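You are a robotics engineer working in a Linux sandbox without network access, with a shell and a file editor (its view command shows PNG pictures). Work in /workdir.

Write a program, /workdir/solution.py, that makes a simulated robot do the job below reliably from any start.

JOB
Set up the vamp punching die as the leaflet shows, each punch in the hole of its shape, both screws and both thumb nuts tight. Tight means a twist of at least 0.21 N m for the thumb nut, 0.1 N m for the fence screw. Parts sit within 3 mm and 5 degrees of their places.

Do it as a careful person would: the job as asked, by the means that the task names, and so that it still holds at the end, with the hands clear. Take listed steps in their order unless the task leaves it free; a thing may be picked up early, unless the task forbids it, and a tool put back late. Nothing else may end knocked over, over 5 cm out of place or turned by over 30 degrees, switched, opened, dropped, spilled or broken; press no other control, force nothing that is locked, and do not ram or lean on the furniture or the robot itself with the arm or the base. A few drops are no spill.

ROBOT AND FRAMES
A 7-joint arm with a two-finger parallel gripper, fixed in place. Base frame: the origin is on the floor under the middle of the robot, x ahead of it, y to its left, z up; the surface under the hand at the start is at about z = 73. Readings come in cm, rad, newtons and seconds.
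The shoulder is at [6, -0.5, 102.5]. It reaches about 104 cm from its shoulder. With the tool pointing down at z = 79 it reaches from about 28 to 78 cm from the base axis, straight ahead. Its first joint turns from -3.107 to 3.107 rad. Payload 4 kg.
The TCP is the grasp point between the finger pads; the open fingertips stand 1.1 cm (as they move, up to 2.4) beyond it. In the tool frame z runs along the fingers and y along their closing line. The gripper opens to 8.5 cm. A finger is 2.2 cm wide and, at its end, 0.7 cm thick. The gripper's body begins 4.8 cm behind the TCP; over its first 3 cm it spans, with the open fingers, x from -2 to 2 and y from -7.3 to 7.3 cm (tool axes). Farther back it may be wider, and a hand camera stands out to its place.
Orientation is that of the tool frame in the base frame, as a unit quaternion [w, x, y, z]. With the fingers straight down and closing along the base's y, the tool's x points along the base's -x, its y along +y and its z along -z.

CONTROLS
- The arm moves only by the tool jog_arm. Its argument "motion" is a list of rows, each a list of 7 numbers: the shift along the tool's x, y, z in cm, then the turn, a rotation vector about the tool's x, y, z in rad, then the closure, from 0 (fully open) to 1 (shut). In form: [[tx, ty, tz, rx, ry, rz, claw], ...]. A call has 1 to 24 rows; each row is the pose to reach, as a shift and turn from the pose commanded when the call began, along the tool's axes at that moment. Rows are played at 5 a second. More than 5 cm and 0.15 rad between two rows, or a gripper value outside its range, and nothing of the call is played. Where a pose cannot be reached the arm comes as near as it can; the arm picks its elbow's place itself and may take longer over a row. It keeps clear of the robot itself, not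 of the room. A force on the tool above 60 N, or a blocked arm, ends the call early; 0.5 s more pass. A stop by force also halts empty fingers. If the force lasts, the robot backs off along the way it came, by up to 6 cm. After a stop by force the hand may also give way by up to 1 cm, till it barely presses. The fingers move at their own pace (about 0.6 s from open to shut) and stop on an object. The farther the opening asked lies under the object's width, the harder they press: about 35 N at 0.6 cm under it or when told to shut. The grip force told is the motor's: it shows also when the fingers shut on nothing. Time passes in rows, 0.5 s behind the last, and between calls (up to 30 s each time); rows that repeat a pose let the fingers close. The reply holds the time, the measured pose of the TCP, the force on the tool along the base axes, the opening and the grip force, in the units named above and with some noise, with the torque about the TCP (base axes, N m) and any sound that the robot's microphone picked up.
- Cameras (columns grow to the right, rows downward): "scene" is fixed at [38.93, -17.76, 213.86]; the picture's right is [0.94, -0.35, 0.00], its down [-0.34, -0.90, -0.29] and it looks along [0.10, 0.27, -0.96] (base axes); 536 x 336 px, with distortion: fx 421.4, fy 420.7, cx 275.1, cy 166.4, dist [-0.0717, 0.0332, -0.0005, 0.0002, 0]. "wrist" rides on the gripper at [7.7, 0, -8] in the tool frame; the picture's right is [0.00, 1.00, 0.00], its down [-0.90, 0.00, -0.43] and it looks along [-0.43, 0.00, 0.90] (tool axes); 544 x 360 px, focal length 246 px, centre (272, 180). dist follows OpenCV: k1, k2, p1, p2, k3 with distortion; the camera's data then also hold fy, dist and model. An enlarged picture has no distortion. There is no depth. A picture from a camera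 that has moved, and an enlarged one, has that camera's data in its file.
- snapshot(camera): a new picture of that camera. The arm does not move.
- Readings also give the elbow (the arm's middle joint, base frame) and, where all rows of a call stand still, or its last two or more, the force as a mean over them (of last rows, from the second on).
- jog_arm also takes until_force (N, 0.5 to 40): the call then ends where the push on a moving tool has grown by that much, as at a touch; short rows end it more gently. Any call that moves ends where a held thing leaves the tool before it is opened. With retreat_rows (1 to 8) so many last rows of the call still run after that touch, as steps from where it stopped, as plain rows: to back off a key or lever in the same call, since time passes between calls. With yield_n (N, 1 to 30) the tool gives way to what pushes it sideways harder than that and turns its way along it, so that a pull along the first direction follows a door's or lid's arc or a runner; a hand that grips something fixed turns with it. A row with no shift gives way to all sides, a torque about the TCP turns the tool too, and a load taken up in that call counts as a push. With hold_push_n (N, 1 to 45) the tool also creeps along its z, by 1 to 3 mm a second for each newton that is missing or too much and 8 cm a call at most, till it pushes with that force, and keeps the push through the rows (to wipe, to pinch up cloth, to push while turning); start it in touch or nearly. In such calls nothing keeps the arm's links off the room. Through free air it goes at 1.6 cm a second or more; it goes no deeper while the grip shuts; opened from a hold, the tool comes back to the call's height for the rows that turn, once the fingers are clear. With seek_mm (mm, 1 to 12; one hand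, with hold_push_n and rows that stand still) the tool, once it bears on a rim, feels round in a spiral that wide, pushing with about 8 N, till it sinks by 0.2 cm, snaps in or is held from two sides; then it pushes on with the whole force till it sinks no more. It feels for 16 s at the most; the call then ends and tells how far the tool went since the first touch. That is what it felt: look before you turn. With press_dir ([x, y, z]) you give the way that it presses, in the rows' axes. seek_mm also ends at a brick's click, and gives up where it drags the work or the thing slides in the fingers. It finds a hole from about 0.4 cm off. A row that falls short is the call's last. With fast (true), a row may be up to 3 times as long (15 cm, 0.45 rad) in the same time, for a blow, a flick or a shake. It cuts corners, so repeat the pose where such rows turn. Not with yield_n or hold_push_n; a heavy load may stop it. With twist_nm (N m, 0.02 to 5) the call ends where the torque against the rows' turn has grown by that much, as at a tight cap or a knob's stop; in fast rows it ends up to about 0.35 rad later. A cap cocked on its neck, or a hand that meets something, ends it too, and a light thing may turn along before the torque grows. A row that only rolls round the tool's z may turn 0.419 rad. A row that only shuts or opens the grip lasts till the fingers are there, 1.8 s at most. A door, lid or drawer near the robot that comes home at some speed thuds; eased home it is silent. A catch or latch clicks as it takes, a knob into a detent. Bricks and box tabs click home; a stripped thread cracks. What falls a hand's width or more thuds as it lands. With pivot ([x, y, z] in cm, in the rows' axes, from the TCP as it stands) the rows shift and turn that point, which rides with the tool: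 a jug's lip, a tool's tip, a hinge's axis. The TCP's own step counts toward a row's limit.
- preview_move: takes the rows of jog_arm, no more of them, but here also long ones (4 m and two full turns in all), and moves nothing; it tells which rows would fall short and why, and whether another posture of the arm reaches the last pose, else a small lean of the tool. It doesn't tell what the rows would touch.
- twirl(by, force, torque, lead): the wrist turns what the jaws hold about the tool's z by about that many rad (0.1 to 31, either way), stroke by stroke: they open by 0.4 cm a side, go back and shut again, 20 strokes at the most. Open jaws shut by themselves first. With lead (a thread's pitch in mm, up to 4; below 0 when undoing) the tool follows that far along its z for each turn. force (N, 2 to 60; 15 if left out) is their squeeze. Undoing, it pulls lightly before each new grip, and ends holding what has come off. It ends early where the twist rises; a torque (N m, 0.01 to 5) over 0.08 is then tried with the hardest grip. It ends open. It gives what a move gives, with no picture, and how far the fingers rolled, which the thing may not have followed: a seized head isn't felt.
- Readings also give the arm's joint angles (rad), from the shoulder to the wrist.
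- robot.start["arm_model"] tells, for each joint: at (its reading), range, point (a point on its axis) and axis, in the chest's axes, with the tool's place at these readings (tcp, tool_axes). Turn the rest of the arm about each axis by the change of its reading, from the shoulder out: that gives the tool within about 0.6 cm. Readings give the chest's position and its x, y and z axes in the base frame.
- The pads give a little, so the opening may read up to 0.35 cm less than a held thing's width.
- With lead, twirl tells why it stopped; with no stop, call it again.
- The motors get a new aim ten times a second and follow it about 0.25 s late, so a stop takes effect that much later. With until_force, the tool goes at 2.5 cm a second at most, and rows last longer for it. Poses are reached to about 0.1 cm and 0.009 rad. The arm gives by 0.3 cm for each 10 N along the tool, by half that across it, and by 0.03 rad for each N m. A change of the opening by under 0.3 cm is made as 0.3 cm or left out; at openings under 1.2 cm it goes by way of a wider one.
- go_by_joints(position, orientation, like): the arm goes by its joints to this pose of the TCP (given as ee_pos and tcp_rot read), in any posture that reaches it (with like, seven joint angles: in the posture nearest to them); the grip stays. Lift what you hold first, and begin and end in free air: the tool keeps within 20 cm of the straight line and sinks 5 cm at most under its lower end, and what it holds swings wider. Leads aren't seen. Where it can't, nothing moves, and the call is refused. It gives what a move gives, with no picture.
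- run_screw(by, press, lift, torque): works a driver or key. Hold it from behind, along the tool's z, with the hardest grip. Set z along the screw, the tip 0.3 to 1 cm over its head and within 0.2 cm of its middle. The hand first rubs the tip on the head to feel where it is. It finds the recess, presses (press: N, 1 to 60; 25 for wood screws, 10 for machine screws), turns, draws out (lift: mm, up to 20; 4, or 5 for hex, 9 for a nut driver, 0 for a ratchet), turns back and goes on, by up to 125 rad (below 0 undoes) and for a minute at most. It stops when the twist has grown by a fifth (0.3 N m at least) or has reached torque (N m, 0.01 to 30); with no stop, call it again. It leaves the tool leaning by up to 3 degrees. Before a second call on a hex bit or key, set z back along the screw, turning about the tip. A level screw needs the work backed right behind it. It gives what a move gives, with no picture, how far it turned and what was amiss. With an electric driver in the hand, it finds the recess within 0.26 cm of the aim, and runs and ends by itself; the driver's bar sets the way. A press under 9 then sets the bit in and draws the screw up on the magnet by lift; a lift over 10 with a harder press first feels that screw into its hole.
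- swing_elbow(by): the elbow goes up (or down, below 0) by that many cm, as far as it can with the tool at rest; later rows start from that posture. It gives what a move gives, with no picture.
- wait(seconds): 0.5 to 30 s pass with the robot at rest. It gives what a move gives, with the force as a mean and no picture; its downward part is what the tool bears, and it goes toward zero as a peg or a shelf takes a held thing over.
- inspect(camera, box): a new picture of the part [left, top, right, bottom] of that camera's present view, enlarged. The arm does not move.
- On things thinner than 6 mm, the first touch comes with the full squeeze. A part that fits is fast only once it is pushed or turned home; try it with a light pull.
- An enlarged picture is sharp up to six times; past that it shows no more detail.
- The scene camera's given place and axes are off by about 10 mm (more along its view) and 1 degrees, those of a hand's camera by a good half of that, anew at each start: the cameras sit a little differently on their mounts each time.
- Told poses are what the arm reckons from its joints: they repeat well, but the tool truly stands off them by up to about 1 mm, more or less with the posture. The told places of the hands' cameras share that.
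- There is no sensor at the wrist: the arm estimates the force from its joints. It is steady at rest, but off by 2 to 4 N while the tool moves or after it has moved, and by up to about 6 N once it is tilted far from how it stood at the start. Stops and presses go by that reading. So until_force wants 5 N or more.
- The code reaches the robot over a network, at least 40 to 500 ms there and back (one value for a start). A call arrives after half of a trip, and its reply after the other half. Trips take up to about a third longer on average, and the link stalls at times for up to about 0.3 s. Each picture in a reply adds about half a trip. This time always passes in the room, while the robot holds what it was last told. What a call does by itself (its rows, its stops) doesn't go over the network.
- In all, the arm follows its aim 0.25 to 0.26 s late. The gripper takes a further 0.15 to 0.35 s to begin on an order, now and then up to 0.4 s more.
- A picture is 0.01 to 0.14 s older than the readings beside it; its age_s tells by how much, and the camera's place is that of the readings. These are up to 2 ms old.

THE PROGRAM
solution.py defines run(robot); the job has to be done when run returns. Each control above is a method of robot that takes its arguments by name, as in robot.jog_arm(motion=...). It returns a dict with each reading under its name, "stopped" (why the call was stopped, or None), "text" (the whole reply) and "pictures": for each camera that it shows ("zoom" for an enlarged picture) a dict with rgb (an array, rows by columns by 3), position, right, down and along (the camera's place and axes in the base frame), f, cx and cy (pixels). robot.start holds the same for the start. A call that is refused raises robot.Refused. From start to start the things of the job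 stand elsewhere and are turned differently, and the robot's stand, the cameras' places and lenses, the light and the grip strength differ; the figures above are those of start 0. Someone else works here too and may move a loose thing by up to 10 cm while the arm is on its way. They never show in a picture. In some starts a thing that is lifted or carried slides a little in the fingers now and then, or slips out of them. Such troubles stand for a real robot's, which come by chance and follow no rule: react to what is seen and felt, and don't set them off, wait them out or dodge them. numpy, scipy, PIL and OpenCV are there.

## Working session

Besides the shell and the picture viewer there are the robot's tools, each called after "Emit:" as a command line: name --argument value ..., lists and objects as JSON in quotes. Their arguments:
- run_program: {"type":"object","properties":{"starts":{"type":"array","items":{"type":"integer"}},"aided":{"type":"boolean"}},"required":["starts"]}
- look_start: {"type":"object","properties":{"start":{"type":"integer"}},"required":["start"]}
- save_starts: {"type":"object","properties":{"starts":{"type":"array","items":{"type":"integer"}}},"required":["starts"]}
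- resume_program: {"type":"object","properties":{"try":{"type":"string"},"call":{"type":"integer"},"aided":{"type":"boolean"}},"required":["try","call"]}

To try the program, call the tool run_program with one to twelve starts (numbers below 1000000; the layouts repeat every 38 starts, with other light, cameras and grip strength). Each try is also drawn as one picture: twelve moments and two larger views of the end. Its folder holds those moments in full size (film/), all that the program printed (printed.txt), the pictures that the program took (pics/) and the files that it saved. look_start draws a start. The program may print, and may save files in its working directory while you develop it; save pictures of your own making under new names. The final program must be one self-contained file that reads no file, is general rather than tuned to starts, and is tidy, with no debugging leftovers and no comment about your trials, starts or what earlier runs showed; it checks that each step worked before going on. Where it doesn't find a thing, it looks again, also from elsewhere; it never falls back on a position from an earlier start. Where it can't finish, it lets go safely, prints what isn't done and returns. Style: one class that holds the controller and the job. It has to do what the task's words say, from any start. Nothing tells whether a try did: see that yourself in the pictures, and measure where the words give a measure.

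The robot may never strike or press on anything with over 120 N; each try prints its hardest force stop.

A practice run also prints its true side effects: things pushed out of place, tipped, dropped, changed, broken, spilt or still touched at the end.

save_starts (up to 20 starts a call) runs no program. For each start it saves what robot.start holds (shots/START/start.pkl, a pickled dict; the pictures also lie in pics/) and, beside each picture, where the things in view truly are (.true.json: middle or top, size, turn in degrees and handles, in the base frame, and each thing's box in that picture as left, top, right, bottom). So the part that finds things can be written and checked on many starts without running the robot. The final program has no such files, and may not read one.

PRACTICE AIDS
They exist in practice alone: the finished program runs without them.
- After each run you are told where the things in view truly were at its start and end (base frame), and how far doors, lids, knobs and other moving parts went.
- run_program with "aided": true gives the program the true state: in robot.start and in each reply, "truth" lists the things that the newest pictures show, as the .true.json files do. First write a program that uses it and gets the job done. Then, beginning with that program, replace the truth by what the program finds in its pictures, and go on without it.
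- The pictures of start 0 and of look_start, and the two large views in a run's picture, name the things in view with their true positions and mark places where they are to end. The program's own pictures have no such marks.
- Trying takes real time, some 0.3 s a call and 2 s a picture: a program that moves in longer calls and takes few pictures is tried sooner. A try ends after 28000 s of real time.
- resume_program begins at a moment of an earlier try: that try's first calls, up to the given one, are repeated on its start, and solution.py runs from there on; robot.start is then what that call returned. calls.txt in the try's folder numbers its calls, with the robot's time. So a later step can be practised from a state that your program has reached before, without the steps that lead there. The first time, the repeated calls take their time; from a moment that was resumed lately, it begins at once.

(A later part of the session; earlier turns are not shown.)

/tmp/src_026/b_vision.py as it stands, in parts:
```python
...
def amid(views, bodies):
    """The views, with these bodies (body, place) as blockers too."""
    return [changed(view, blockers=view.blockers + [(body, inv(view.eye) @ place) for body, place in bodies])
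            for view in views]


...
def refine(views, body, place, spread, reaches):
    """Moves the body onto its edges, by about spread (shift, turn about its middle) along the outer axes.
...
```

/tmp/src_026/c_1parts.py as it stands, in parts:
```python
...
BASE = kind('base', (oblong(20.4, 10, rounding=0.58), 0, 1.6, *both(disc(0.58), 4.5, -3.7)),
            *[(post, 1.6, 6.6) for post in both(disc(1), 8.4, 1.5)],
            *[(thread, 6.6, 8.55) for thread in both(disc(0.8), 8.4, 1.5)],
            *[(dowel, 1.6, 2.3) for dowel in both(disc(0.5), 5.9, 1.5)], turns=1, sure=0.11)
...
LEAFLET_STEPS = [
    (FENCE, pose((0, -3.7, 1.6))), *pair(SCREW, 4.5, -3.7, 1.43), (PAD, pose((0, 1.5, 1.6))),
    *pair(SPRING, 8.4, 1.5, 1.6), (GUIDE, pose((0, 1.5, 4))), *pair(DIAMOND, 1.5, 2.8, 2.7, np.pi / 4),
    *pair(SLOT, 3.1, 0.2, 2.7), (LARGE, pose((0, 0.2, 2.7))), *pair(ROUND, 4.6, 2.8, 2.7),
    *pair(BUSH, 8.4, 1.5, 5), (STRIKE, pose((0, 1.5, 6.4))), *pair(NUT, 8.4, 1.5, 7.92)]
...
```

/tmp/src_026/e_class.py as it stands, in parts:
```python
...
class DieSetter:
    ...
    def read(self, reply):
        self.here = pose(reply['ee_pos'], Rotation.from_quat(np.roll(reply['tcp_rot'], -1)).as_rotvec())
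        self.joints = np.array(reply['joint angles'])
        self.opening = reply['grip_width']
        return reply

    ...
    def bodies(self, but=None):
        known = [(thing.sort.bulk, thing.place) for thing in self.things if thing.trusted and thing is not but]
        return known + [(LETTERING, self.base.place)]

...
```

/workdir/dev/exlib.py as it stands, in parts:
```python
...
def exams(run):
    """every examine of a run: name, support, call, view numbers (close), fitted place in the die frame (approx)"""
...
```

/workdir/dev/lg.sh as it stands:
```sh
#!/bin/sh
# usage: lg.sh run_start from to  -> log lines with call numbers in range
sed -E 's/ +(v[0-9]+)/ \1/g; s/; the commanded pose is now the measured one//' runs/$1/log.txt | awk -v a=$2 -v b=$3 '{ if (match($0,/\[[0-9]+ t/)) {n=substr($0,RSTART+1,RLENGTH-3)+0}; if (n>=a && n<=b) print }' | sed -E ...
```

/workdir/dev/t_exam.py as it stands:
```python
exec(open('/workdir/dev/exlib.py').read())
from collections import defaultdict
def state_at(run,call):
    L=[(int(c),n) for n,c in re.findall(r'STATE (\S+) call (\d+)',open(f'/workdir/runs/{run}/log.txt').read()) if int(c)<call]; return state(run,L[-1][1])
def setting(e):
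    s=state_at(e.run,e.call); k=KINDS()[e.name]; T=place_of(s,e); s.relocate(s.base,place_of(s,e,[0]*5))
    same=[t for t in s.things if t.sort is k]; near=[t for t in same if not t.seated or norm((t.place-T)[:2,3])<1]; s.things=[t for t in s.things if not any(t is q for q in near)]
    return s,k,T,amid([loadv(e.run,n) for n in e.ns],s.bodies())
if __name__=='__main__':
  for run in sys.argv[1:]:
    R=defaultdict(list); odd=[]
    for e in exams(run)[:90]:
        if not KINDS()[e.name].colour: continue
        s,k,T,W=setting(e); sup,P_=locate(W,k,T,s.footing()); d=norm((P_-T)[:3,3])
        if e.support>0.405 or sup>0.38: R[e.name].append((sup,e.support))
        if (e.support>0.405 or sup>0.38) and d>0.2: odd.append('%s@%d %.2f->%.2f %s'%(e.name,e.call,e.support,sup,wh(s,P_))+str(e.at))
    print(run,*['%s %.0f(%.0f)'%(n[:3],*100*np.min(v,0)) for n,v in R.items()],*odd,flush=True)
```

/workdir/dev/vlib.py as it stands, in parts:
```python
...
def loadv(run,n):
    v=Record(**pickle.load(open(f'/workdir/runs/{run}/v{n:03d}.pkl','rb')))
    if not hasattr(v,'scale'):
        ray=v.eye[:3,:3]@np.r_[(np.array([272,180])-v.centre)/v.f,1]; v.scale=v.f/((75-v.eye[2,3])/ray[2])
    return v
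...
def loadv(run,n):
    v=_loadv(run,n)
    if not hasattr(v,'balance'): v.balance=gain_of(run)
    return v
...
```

View /workdir/m0.png

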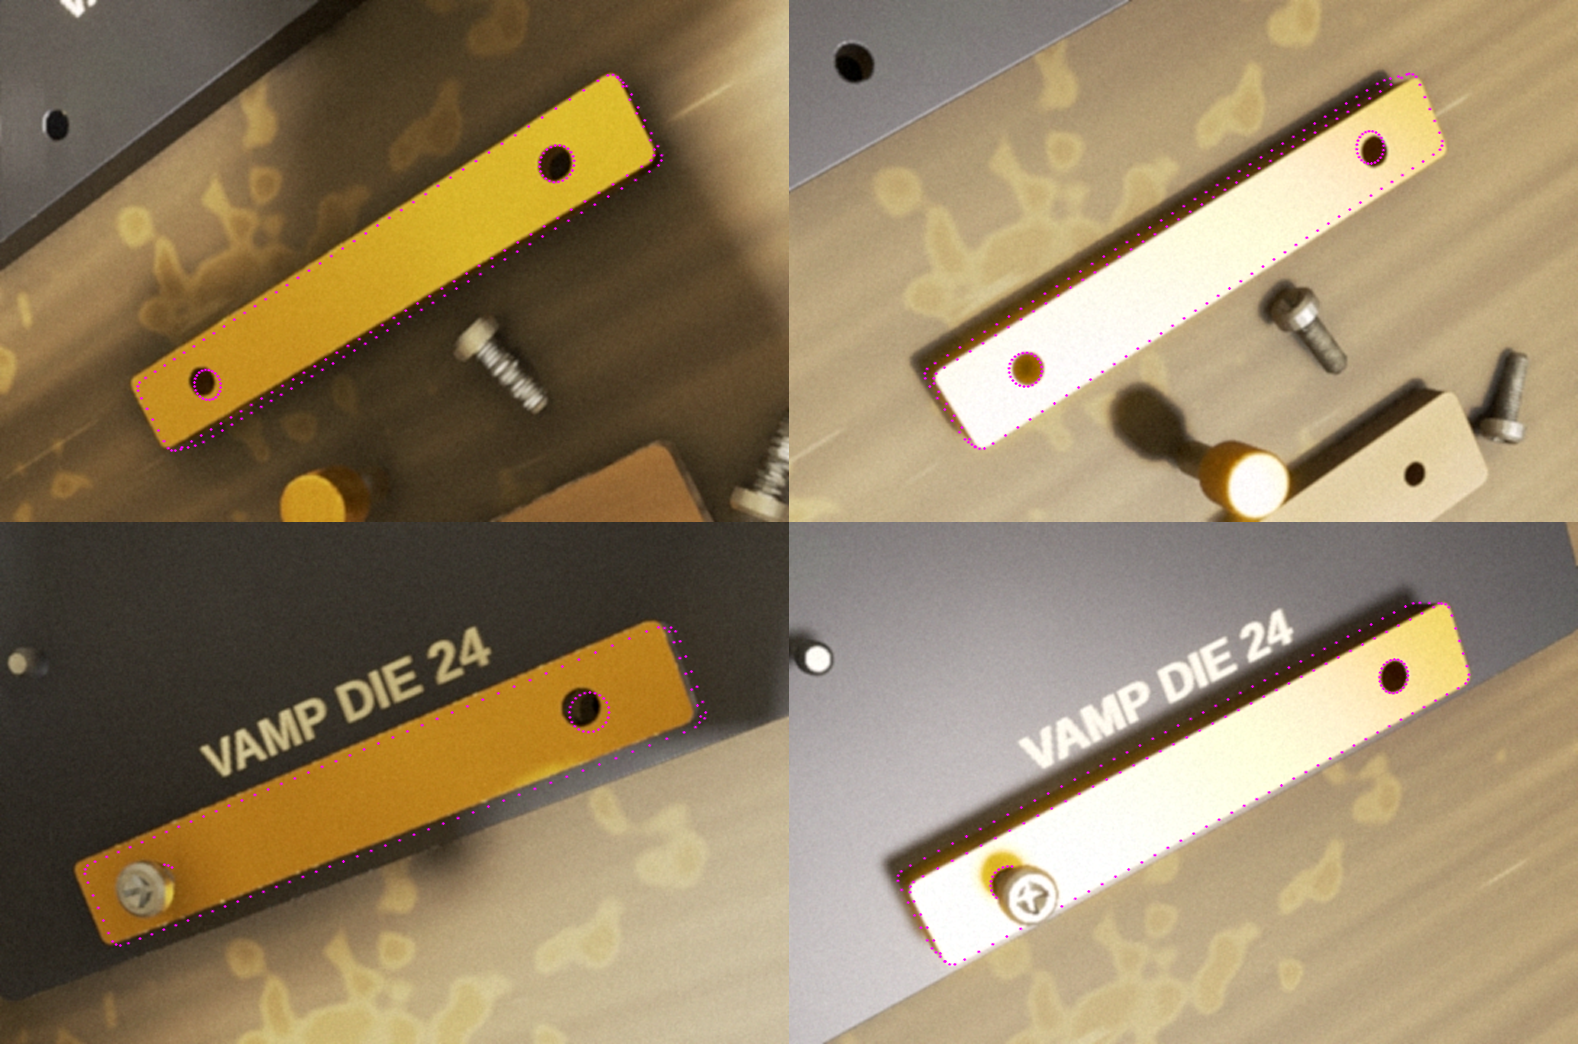

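```bash
cd /workdir && export OPENBLAS_NUM_THREADS=1; cat > dev/t_bias.py <<'EOF'
__name__='x'
exec(open('/workdir/dev/t_exam.py').read())
for run in sys.argv[1:]:
    B=[];on=[];off=[]
    for e in exams(run)[:70]:
        k=KINDS()[e.name]
        if e.support<.42 or k.thread or e.at[3]>6: continue
        ondie=abs(e.at[0])<11 and abs(e.at[1])<6
        if not ondie:
            if abs(e.at[2])<.45: off.append(e.at[2])
            continue
        s,k,T,W=setting(e); wide=amid([loadv(run,n-1) for n in e.ns],s.bodies(s.base)+[(k.body,T)])
        sup,P_=refine(wide,BASE.body,s.base.place,(.1,.1,.3,0,0,.01),(.2,.15,.1,.06)); z=[p[2,3] for q,p in LEAFLET_STEPS if q is k][0]
        if abs(e.at[2]-z)<.5: B.append(((P_-s.base.place)[2,3],e.at[2]-z,sup))
    B=np.array(B)
    print(run[4:],'base %.2f+-%.2f  part %.2f+-%.2f  diff %.2f+-%.2f | off die %.2f+-%.2f max %.2f | n %d minsup %.2f'%(B[:,0].mean(),B[:,0].std(),B[:,1].mean(),B[:,1].std(),(B[:,1]-B[:,0]).mean(),(B[:,1]-B[:,0]).std(),np.mean(off),np.std(off),max(off,key=abs),len(B),B[:,2].min()),flush=True)
EOF
(python3 dev/t_bias.py 026_start{15,1,20,21,22,23,24,25,26} > /tmp/o0 2>&1 & python3 dev/t_bias.py 026_start{27,28} 023_start{5,6,8,17,18,4,9,10,14} > /tmp/o1 2>&1; wait); cat /tmp/o0 /tmp/o1
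```

```text
start15 base 0.10+-0.01  part 0.26+-0.05  diff 0.16+-0.05 | off die 0.22+-0.08 max 0.30 | n 13 minsup 0.38
start1 base 0.03+-0.02  part 0.07+-0.03  diff 0.03+-0.03 | off die 0.08+-0.04 max 0.15 | n 13 minsup 0.34
start20 base 0.03+-0.02  part 0.08+-0.04  diff 0.05+-0.03 | off die 0.06+-0.04 max 0.14 | n 15 minsup 0.36
start21 base 0.04+-0.01  part 0.07+-0.04  diff 0.02+-0.03 | off die 0.07+-0.03 max 0.11 | n 13 minsup 0.39
start22 base 0.02+-0.01  part 0.04+-0.04  diff 0.02+-0.04 | off die 0.05+-0.03 max 0.12 | n 15 minsup 0.35
start23 base 0.00+-0.02  part 0.06+-0.04  diff 0.06+-0.05 | off die 0.03+-0.05 max 0.12 | n 14 minsup 0.42
start24 base -0.01+-0.01  part -0.01+-0.05  diff -0.00+-0.05 | off die -0.00+-0.04 max -0.08 | n 14 minsup 0.36
start25 base 0.07+-0.03  part 0.12+-0.03  diff 0.05+-0.04 | off die 0.09+-0.04 max 0.15 | n 13 minsup 0.28
start26 base -0.02+-0.04  part 0.02+-0.05  diff 0.03+-0.07 | off die 0.03+-0.03 max 0.08 | n 13 minsup 0.46
start27 base 0.04+-0.02  part 0.09+-0.02  diff 0.05+-0.03 | off die 0.11+-0.04 max 0.21 | n 14 minsup 0.40
start28 base 0.02+-0.02  part 0.10+-0.04  diff 0.08+-0.05 | off die 0.09+-0.03 max 0.15 | n 15 minsup 0.31
start5 base -0.05+-0.11  part 0.10+-0.04  diff 0.14+-0.12 | off die 0.11+-0.06 max 0.28 | n 15 minsup 0.41
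start6 base -0.02+-0.01  part -0.05+-0.04  diff -0.03+-0.04 | off die -0.04+-0.04 max -0.12 | n 14 minsup 0.34
start8 base 0.01+-0.01  part 0.06+-0.04  diff 0.06+-0.04 | off die 0.07+-0.04 max 0.12 | n 13 minsup 0.32
start17 base 0.05+-0.01  part 0.07+-0.03  diff 0.02+-0.03 | off die 0.10+-0.03 max 0.16 | n 12 minsup 0.39
start18 base 0.04+-0.02  part 0.07+-0.04  diff 0.03+-0.02 | off die 0.07+-0.03 max 0.14 | n 15 minsup 0.36
start4 base 0.04+-0.03  part 0.12+-0.04  diff 0.08+-0.06 | off die 0.12+-0.03 max 0.19 | n 14 minsup 0.35
start9 base 0.03+-0.01  part 0.07+-0.05  diff 0.04+-0.06 | off die 0.08+-0.04 max 0.16 | n 13 minsup 0.29
start10 base 0.02+-0.03  part 0.06+-0.03  diff 0.04+-0.05 | off die 0.04+-0.04 max 0.10 | n 13 minsup 0.39
start14 base -0.02+-0.04  part 0.14+-0.05  diff 0.16+-0.06 | off die 0.13+-0.05 max 0.22 | n 15 minsup 0.31
```

```bash
cd /workdir && dev/lg.sh 026_start12 60 460 200 | grep -vE "\] (die|found|STATE|last look)" | sed -E 's/\[ *-?[0-9.]+ +-?[0-9.]+ +-?[0-9.]+ +-?[0-9.]+ +-?[0-9.]+ +-?[0-9.]+ +-?[0-9.]+ *\]//; s/in hand \[0. 0. 0.\].*/in hand ok/; s/ t[0-9]+\]/]/' | cut -c1-170
```

```text
 v27 v28[63] examine fence 0.77 [-0.02 -10.00 0.00 t0 h0.1] was [0.02 -9.98 0.02 t0 h-0.0]
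[63] plan fence [1.08] 1.7999999999999998 0.35 seat
[69] gripped -0.02 1.8 1.8 [ 0.024  0.    -0.016]
 v30[72] in hand ok
[73] put 0.02 [-0.02 -3.70 4.32 t180 h-0.0] 
[81] examine fence 0.7 [0.01 -3.67 1.60 t1 h180.0] was [-0.00 -3.70 1.60 t0 h180.0]
[81] SEATED fence [0.01 -3.66 1.60 t0 h180.0]
 v35 v36[86] examine screw 0.58 [9.03 -15.76 0.30 t82 h-57.3] was [9.04 -15.75 0.33 t85 h-57.7]
[86] plan screw [1.972] 1.1 0.35 seat
[92] gripped 0.01 1.08 1.1 [ 0.02   0.    -0.015]
 v38[96] in hand ok
[97] put -0.04 [-5.76 -4.92 5.42 t150 h45.0] 
[105] fence 0.13 [0.01 -3.88 1.60 t0 h179.8] False
[105] examine screw 0.2 [-3.09 -3.44 3.87 t111 h6.7] was [-4.49 -3.87 1.43 t0 h-135.2]
[111] examine screw 0.16 [-3.09 -3.39 3.90 t112 h8.1] was [-4.49 -3.87 1.43 t0 h-135.2]
[111] SETBACK the screw is not where it was 
[156] ['fence[14.29 -5.90 -0.01 t0 h56.5]']
 v69 v70[160] examine fence 0.73 [14.25 -5.91 -0.00 t0 h56.6] was [14.29 -5.90 -0.01 t0 h56.5]
[160] plan fence [1.024] 1.7999999999999998 0.35 seat
[165] gripped -0.08 1.8 1.8 [-0.029 -0.    -0.076]
 v72[168] in hand ok
[169] put 0.02 [0.03 -3.70 4.26 t180 h-0.0] 
[177] examine fence 0.66 [0.04 -3.60 1.63 t0 h179.5] was [-0.00 -3.70 1.60 t0 h180.0]
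[177] SEATED fence [0.04 -3.61 1.60 t0 h179.5]
 v77 v78[181] examine screw 0.56 [13.00 2.10 0.24 t80 h2.9] was [13.02 2.11 0.24 t81 h4.8]
[181] plan screw [0.825] 1.1 0.35 [29.53 -16.28 0.29 t82 h50.8]
[186] gripped 0.03 1.04 1.1 [ 0.006 -0.     0.03 ]
 v80[189] in hand ok
[190] put 0.01 [30.64 -17.18 2.79 t173 h-39.2] 
 v81 v82[197] examine screw 0.46 [15.11 13.72 -0.35 t42 h-169.1] was [15.29 13.66 0.10 t43 h-169.2]
[197] neighbour spring
 v83 v84[201] examine spring 1.0 [10.88 11.18 -0.01 t0 h41.6] was [10.94 11.25 0.05 t1 h42.5]
[201] plan spring [0.077] 2.4 0.35 [10.23 -12.37 0.00 t0 h72.1]
[206] gripped -0.02 2.0 2.4 [-0.005  0.    -0.024]
 v86[210] in hand ok
[211] put 0.0 [10.17 -12.58 2.87 t173 h72.1] 
 v87 v88[217] examine spring 0.99 [10.29 -12.26 0.01 t0 h-108.4] was [10.23 -12.37 0.00 t0 h-107.9]
 v89 v90[221] examine screw 0.43 [15.12 13.72 -0.34 t43 h-168.4] was [15.10 13.73 -0.35 t42 h-168.7]
[221] SETBACK the screw cannot be gripped 
[225] fence 0.7 [0.04 -3.61 1.60 t0 h179.6] True
 v93 v94[229] examine screw 0.44 [15.12 13.73 -0.34 t43 h-168.5] was [15.11 13.71 -0.34 t43 h-168.7]
[229] SETBACK the screw cannot be gripped 
[233] fence 0.69 [0.03 -3.61 1.60 t0 h179.6] True
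 v97 v98[237] examine screw 0.41 [15.09 13.75 -0.34 t43 h-168.2] was [15.10 13.73 -0.34 t43 h-168.4]
 v99 v100[241] examine screw 0.46 [15.14 13.79 -0.28 t46 h-168.3] was [15.10 13.73 -0.34 t43 h-168.4]
[241] drag [14.51 14.12 4.23 t168 h75.0] [-0.352 -2.475  0.   ]
 v101 v102[249] examine screw 0.03 [14.78 11.34 -0.25 t47 h-167.8] was [14.78 11.32 -0.28 t46 h-167.7]
[249] SETBACK the screw is not where it was 
[307] fence 0.7 [0.06 -3.60 1.60 t0 h179.5] True
[307] ['screw[29.55 -16.16 0.20 t81 h-35.1]', 'screw[15.44 13.45 0.26 t82 h-175.5]']
 v131 v132[311] examine screw 0.61 [15.39 13.46 0.31 t81 h-178.1] was [15.44 13.45 0.26 t82 h-175.5]
[311] drag [14.30 13.75 3.80 t168 h75.0] [ 0.002 -2.121  0.   ]
 v133 v134[319] examine screw 0.02 [15.39 11.33 0.25 t80 h-177.8] was [15.39 11.33 0.26 t81 h-178.2]
[319] SETBACK the screw is not where it was 
[363] fence 0.69 [0.04 -3.60 1.60 t0 h179.5] True
[363] ['screw[29.47 -16.11 0.48 t87 h-34.4]', 'screw[15.37 12.84 0.20 t82 h168.1]']
 v157 v158[367] examine screw 0.6 [15.31 12.71 0.32 t81 h169.6] was [15.37 12.84 0.20 t82 h168.1]
[367] drag [14.36 13.43 3.79 t168 h75.0] [ 0.001 -1.414  0.   ]
 v159 v160[375] examine screw 0.57 [15.28 12.68 0.24 t81 h167.6] was [15.30 11.29 0.25 t81 h169.7]
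[375] drag [14.36 13.41 3.80 t168 h75.0] [ 0.001 -1.414  0.   ]
 v161 v162[383] examine screw 0.53 [15.25 12.68 0.28 t81 h166.3] was [15.30 11.26 0.25 t81 h167.8]
[383] drag [14.33 13.43 3.79 t168 h75.0] [ 0.001 -1.414  0.   ]
 v163 v164[391] examine screw 0.57 [15.26 12.58 0.28 t81 h164.9] was [15.26 11.27 0.26 t81 h167.3]
[391] drag [14.34 13.37 3.78 t168 h75.0] [ 0.001 -1.414  0.   ]
 v165 v166[399] examine screw 0.58 [15.25 12.59 0.28 t81 h166.0] was [15.26 11.17 0.26 t81 h165.0]
[399] drag [14.32 13.37 3.78 t168 h75.0] [ 0.001 -1.414  0.   ]
 v167 v168[407] examine screw 0.56 [15.24 12.58 0.32 t82 h165.0] was [15.25 11.18 0.26 t81 h165.9]
[407] drag [14.31 13.37 3.78 t168 h75.0] [ 0.001 -1.414  0.   ]
 v169 v170[415] examine screw 0.56 [15.20 12.58 0.28 t80 h164.3] was [15.23 11.17 0.27 t82 h165.1]
[415] drag [14.29 13.39 3.81 t168 h75.0] [ 0.001 -1.414  0.   ]
 v171 v172[423] examine screw 0.59 [15.22 12.58 0.27 t81 h163.8] was [15.20 11.17 0.25 t80 h164.4]
[423] drag [14.30 13.38 3.78 t168 h75.0] [ 0.001 -1.414  0.   ]
 v173 v174[431] examine screw 0.58 [15.23 12.56 0.33 t81 h164.2] was [15.22 11.16 0.27 t81 h163.8]
[431] drag [14.30 13.36 3.78 t168 h75.0] [ 0.001 -1.414  0.   ]
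 v175 v176[439] examine screw 0.55 [15.20 12.56 0.28 t80 h164.1] was [15.22 11.14 0.27 t81 h163.8]
[439] drag [14.28 13.37 3.80 t168 h75.0] [ 0.001 -1.414  0.   ]
 v177 v178[447] examine screw 0.58 [15.19 12.57 0.31 t82 h164.4] was [15.20 11.15 0.25 t80 h164.2]
[447] drag [14.26 13.37 3.78 t168 h75.0] [ 0.001 -1.414  0.   ]
 v179 v180[455] examine screw 0.58 [15.19 12.56 0.28 t82 h163.3] was [15.18 11.15 0.28 t82 h164.2]
[455] drag [14.27 13.37 3.78 t168 h75.0] [ 0.001 -1.414  0.   ]
```

```bash
cd /workdir && wc -l src/*.py && cat src/build.sh && sed -n 1,330p src/e_class.py
```

```text
  150 src/a_geom.py
  303 src/b_vision.py
   85 src/c_1parts.py
  210 src/c_search.py
  111 src/d_arm.py
  260 src/d_plan.py
  724 src/e_class.py
    4 src/z_run.py
 1847 total
#!/bin/sh
# usage: build.sh [dev run file]
cd /workdir
if [ -n "$1" ]; then cat src/[a-y]_*.py dev/hooks.py $1 > solution.py; else cat src/[a-z]_*.py | grep -v '^ *self\.note(' > solution.py; fi


# ---------------------------------------------------------------- the job

class Setback(Exception):
    """A move did not work out."""


class DieSetter:
    """Finds the die and its parts with the hand's camera and puts them together.

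    A thing is a record of its sort and its place, whether it is trusted to be there and whether it is seated.
    """

    def __init__(self, robot):
        self.robot = robot
        self.troubles = Setback, robot.Refused, ValueError, cv2.error
        self.read(robot.start)
        self.goal = self.here
        self.claw = 1 - min(self.opening / FULL_OPENING, 1)
        self.lens = robot.start['pictures']['wrist']
        self.told_mount = inv(self.here) @ self.told_eye(self.lens)
        self.correction, self.balance = np.eye(4), np.ones(3, np.float32)
        self.board = self.base = self.backdrop = self.room = self.held = None
        self.steps = [Record(sort=sort, seat=seat, thing=None, tries=0, heights=[], firm=False, tight=False)
                      for sort, seat in LEAFLET_STEPS]
        self.things = []
        self.surveys = 0
        self.outdated = True

    # ------------------------------------------------------------ moving

    def read(self, reply):
        self.here = pose(reply['ee_pos'], Rotation.from_quat(np.roll(reply['tcp_rot'], -1)).as_rotvec())
        self.joints = np.array(reply['joint angles'])
        self.opening = reply['grip_width']
        return reply

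    def set_opening(self, opening):
        self.claw = float(np.clip(1 - opening / FULL_OPENING, 0, 1))
        self.read(self.robot.jog_arm(motion=[[0] * 6 + [self.claw]]))

    def play(self, poses, **guards):
        """Takes the tool through the poses. Returns why it stopped early, or None."""
        stopped = None
        while poses and not stopped:
            back, rows = inv(self.goal), []
            for place in poses[:24]:
                step = back @ place
                if rows and norm(turn_of(step)) > 1.5:
                    break
                rows.append([*step[:3, 3], *turn_of(step), self.claw])
            reply = self.read(self.robot.jog_arm(motion=rows, **guards))
            stopped = reply['stopped'] or ('a pose is out of reach' if 'out of reach' in reply['text'] else None)
            self.goal, poses = self.here if stopped else poses[len(rows) - 1], poses[len(rows):]
        if self.held and (self.opening < self.held.least or 'left the tool' in (stopped or '')):
            lost = self.held.thing
            self.forget(lost)
            self.release()
            raise Setback(f'the {lost.sort.name} has slipped out')
        return stopped

    def move(self, poses):
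        """Goes through free air and comes to rest."""
        stopped = self.play(poses + poses[-1:] * 2)
        if stopped:
            raise Setback(stopped)
        self.goal = between(self.goal, self.here, 0.5)

    def lack(self, tool):
        """How much higher than this pose the hand and what it holds have to be for free travel."""
        if self.room is None:
            return 0
        points = np.concatenate(hand_points(1, 6))
        if self.held:
            points = np.r_[points, carry(self.held.pose, self.held.thing.sort.body.points)]
        return sunk(self.room.near, carry(tool, points)) + 1.2

    def route(self, target):
        """Poses along a way that clears everything: up, over and down to the target. None if there is none."""
        start, step = self.goal, 2.5 if self.held else 4.5
        ends = raised(start, self.lack(start)), target
        for _ in range(20):
            way = swing(*ends, self.joints, step)
            lacking = max(map(self.lack, way))
            if lacking < 0.3:
                up = line(start, ends[0], step) + [ends[0]] if ends[0] is not start else []
                down = [ends[1]] + line(ends[1], target, step) if ends[1] is not target else []
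                return up + way + down
            level = min(end[2, 3] for end in ends) + lacking + 0.5
            ends = [raised(end, level - end[2, 3]) for end in ends]
        return None

    def travel(self, target):
        """Goes to the target, or as low over it as is safe."""
        if abs(self.joints[2]) > 0.6:
            self.read(self.robot.swing_elbow(by=30))
        target = raised(target, self.lack(target))
        way = self.route(target)
        if way is None or self.lack(target) > 1:
            raise Setback('the way is not free')
        self.move(way)

    def take_posture(self, target):
        """Goes to a pose in free air with the elbow straight up."""
        with suppress(self.robot.Refused):
            self.read(self.robot.go_by_joints(
                position=target[:3, 3].tolist(), like=joints_for(target).tolist(),
                orientation=np.roll(Rotation.from_matrix(target[:3, :3]).as_quat(), 1).tolist()))
            self.goal = self.here
        self.travel(target)

    @staticmethod
    def backed_off(tool, distance):
        """The pose moved as nearly upward as the fingers can slide along what is between them."""
        return nudged(tool, unit(Z - tool[2, 1] * tool[:3, 1]) * distance)

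    def lower(self, tool, slowly, force):
        """Brings the tool down to this pose, the last cm slowly, or till it meets the force. Returns the way left."""
        above, near = self.backed_off(tool, max(slowly, 2.5)), self.backed_off(tool, slowly)
        way = line(self.goal, above, 2) + line(above, near, 1) if self.goal[2, 3] > above[2, 3] + 0.3 else []
        self.play(way + line((way or [self.goal])[-1], tool, 0.24) + [tool] * 2, until_force=force)
        return self.here[2, 3] - tool[2, 3]

    def press(self, poses, force, **guards):
        """Takes the tool through the poses while it pushes straight down."""
        self.play(poses, hold_push_n=force, press_dir=(-self.goal[2, :3]).tolist(), **guards)
        self.goal = self.here

    def withdraw(self):
        self.move(line(self.goal, self.backed_off(self.goal, 2.5), 0.9))

    # ------------------------------------------------------------ looking

    @staticmethod
    def told_eye(picture):
        return np.r_[np.c_[picture['right'], picture['down'], picture['along'], picture['position']], [[0, 0, 0, 1]]]

    @property
    def mount(self):
        return self.told_mount @ self.correction

    def photo(self, points, margin):
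        """A picture of the hand's camera that is enlarged to these points and a margin (cm) round them."""
        lens = self.lens
        size = np.array(lens['rgb'].shape[1::-1])
        seen = carry(inv(self.here @ self.mount), points)
        pixels = project(Record(f=lens['f'], centre=(lens['cx'], lens['cy'])), seen)
        span = np.ptp(pixels, axis=0) + 2 * margin * lens['f'] / seen[:, 2].mean()
        half = size / 2 * np.clip((span / size).max(), 1 / 6, 0.99)
        middle = np.clip((pixels.min(0) + pixels.max(0)) / 2, half, size - half)
        reply = self.robot.inspect(camera='wrist', box=np.r_[middle - half, middle + half].tolist())
        picture = reply['pictures']['zoom']
        told = self.told_eye(picture)
        return Record(rgb=picture['rgb'], f=picture['f'], centre=np.array([picture['cx'], picture['cy']]) - 0.5,
                      scale=picture['f'] / seen[:, 2].mean(), told=told, eye=told @ self.correction,
                      opening=self.opening, balance=self.balance, blockers=[(fingers(self.opening), inv(self.mount))])

    def viewpoint(self, point, yaw, distance, lean=(0, 0, 0)):
        """A pose from which the camera sees the point above the fingers, looking down but for the lean."""
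        sight = carry(self.mount, unit(np.array([0, -0.24, 1])) * distance)
        options = []
        for extra in deg(np.arange(-40, 51, 5)):
            tool = pose(point, outward(point, -90) * extra) @ pose(turn=lean) @ hand(yaw, deg(12)) @ pose(-sight)
            options.append((-abs(extra) - 2 * strain(tool) - 0.1 * max(0, self.lack(tool)), tool))
        return best_of(options)[1]

    def look_round(self, middle, distance, turn, subjects):
        """Two pictures of each subject (its points): from left and right of the middle, or as turned (degrees)."""
        axis, views = outward(middle, turn), []
        for lean in sorted((-22, 22), key=lambda lean: lean * np.cross(axis, self.here[:3, 3] - middle)[2]):
            self.travel(self.viewpoint(middle, bearing(middle), distance, axis * deg(lean)))
            views.append([self.photo(points, 1.6) for points in subjects])
        return list(zip(*views))

    def look_at_die(self, turn, height=3, *subjects):
        """Two pictures of the whole die and two of each subject on it."""
        place = self.base.place
        return self.look_round(carry(place, Z * height), 25, turn, [carry(place, BASE.body.points), *subjects])

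    def calibrate_on_fingers(self):
        """Finds where the camera really sits on the hand, and its colour cast, from how it sees the grey fingers."""
        views = []
        for opening in (7, 1.2):
            self.set_opening(opening)
            view = self.photo(carry(self.here @ PAD_FRAME, pads(self.opening).points), 1.1)
            views.append(changed(view, eye=np.eye(4), blockers=[]))
            grey = view.rgb[open_pixels(view) == 0].mean(0) + 1
            self.balance = np.float32(grey.max() / grey)
        for reach, step in ((2.6, 0.16), (0.7, 0.06)):
            shifts, place = grid_of(step, 0.6 * reach, 0.6 * reach, reach), inv(self.mount) @ PAD_FRAME
            score = sum(slide([view], pads(view.opening), [place], [shifts], 0.6 * step) for view in views)
            place = nudged(place, shifts[score.argmax()])
            figures, (support, _) = align(
                [(view, pads(view.opening), lambda figures: pose(figures[:3], figures[3:]) @ place) for view in views],
                [0.3] * 3 + [0.01] * 3, (0.2, 0.2, 0.15, 0.1, 0.1, 0.05, 0.05))
            self.correction = inv(self.told_mount) @ PAD_FRAME @ inv(pose(figures[:3], figures[3:]) @ place)
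        return support.min()

    def calibrate_on_die(self, views, place):
        """Turns the camera about the finger pads till its views of the base agree. Returns their support and its place.

        Each view may be off by a little, as the arm is not quite where it reckons.
        """
        pivot = pose(inv(self.mount)[:3, 3])

        def corrected(figures):
            return self.correction @ pivot @ pose(turn=figures[:3]) @ inv(pivot)

        def moved(figures):
            return nudged(place, figures[3:6], Z * figures[6])

        def seen_from(i):
            return lambda figures: (pose((*figures[7 + 2 * i:9 + 2 * i], 0))
                                    @ inv(views[i].told @ corrected(figures)) @ moved(figures))

        figures, (support, _) = align([(view, BASE.body, seen_from(i)) for i, view in enumerate(views)],
                                      [0.005] * 3 + [1, 1, 1, 0.05] + [0.03] * 2 * len(views),
                                      (0.2, 0.2, 0.15, 0.1, 0.1, 0.05, 0.05))
        self.correction = corrected(figures)
        return support.min(), moved(figures)

    def seek_die(self, heading):
        """Looks for the die's base in this direction and calibrates the camera on it. Returns its place."""
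        middle = carry(pose(SHOULDER * (1, 1, 0), Z * heading), [53, 0, 73.5])
        self.take_posture(self.viewpoint(middle, heading, 46))
        on_fingers = self.calibrate_on_fingers()
        area = pose(middle, Z * heading) @ pose((-24, -42, 0.4))
        views = [self.photo(carry(area, [(4, side, 0), (44, side + 44, 0)]), 0) for side in (0, 40)]
        place, views = best_of(find_base(views, area, (48, 84)))[1], []
        for yaw, lean in deg([(-80, 0), (0, -18), (80, 0), (20, 28)]):
            self.travel(self.viewpoint(carry(place, Z * 3), yaw_of(place[:, 1]) + yaw, 28, place[:3, 0] * lean))
            views.append(self.photo(carry(place, BASE.body.points), 1.5))
            place = best_pose(views, BASE.body, [place], grid_of(0.2, 1.4, 1.4, 1.4), 0.15)
            place = refine(views, BASE.body, place, (1, 1, 1, 0, 0, 0.05), (0.4, 0.3, 0.2))[1]
        on_die, place = self.calibrate_on_die(views, place)
        self.note('calib', on_fingers, on_die, self.correction[:3, 3], turn_of(self.correction), place[:3, 3], turn_of(place))
        if min(on_fingers, on_die) < 0.3:
            raise Setback('the die is not there')
        return place

    def set_board(self, place):
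        """Takes the die's base to be at this place, in the middle of the board."""
        self.board, self.backdrop = place, (BACKDROP, place)
        self.base = Record(sort=BASE, place=place, seated=True, trusted=True, support=0.6)
        self.things = [self.base]
        self.chart()

    def feel_level(self):
        """Touches the base with the shut fingers, which tells its height better than the pictures do."""
        point = carry(self.board, Z * (BASE.grip[1] + tip_reach(0)))
        self.claw = 1
        self.travel(raised(pose(point) @ hand(bearing(point)), 3))
        error = self.lower(pose(point - 0.5 * Z) @ hand(bearing(point)), 1, 7) - 0.5
        self.withdraw()
        self.note('level', self.board[2, 3], error)
        if abs(error) < 0.35:
            self.set_board(nudged(self.board, Z * error))

    def find_die(self):
        """Finds the die's base, and with it the board."""
        for heading in bearing(self.here[:3, 3]) + deg([0, -30, 30, -15, 15, -55]):
            with suppress(*self.troubles):
                self.set_board(self.seek_die(heading))
                self.feel_level()
                return
        raise Setback('the die is not to be found')

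    def find_leaflet(self):
        """Finds the leaflet's stand. Till then the hand keeps away from all that is behind the board's rail."""
        board = self.board
        places = [board @ pose((0, 21, -0.9), Z * turn) @ pose(turn=X * deg(60)) for turn in deg(np.arange(-24, 25, 2))]
        shifts = grid_of(0.7, 21, 7, 0) @ board[:3, :3].T
        for lean in deg([38, 25]):
            self.travel(self.viewpoint(carry(board, (0, 25, 8)), yaw_of(board[:, 1]), 46, board[:3, 0] * lean))
            views = [self.photo(carry(places[12], LEAFLET.points), 12)]
            support, place = refine(views, LEAFLET, best_pose(views, LEAFLET, places, shifts, 0.5),
                                    (1, 1, 0.3, 0.03, 0.03, 0.05), (1.5, 1, 0.7, 0.5))
            self.note('leaflet', support, self.where(place))
            if support > 0.5:
                self.backdrop = STAND, place
                self.chart()
                return

    def bodies(self, but=None):
        known = [(thing.sort.bulk, thing.place) for thing in self.things if thing.trusted and thing is not but]
        return known + [(LETTERING, self.base.place)]

    def chart(self, but=None):
        """Maps the heights of all that is known."""
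        bodies = [(thing.sort.bulk, thing.place) for thing in self.things if thing is not but]
        self.room = surroundings(relief(self.board[:3, 3], [(BOARD, self.board), self.backdrop] + bodies))

    def footing(self, but=None):
        """The map of what a loose part may rest on."""
        return widened(relief(self.board[:3, 3], [(BOARD, self.board)] + self.bodies(but)), -0.1)

    def backing(self, views, place):
        """How well the views bear out the die at this place, with all that is seated on it."""
        motion = place @ inv(self.base.place)
        parts = [(thing.sort.body, motion @ thing.place) for thing in self.things if thing.seated]
        return np.mean([refine(amid(views, parts[:i] + parts[i + 1:]), *part, (0.1, 0.1, 0.1, 0, 0, 0), (0.15,))[0]
                        for i, part in enumerate(parts)])

    def relocate(self, carrier, place):
        """Takes a flat thing to be at this place, with all that stands on it."""
        back, half = inv(carrier.place), carrier.sort.outline.max(0)
        for thing in self.things:
            if (abs(back @ thing.place)[:2, 3] < half).all():
                thing.place = place @ back @ thing.place

    def follow_die(self, views):
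        """Corrects the place of the base, which is loose on the board, and of all that is on it."""
        base = self.base
        place = track(amid(views, self.bodies(base)), BASE, base.place)[1]
        support = self.backing(views, place)
        if support < 0.7 * base.support:
            fits = find_base(views, base.place @ pose((-25, -20, 0)), (50, 40))
            places = [nudged(afar, Z * (base.place - afar)[2, 3]) for _, afar in fits]
            rival, afar = best_of((self.backing(views, afar), afar) for afar in places)
            if rival > max(1.3 * support, BASE.sure):
                self.relocate(base, afar)
                support, place = rival, track(amid(views, self.bodies(base)), BASE, afar)[1]
        self.note('die', round(support, 2), self.where(place, True))
        if support < BASE.sure:
            self.outdated = True
            raise Setback('the die is not where it was')
        base.support = support
        self.relocate(base, place)
        fence = self.steps[0]
```

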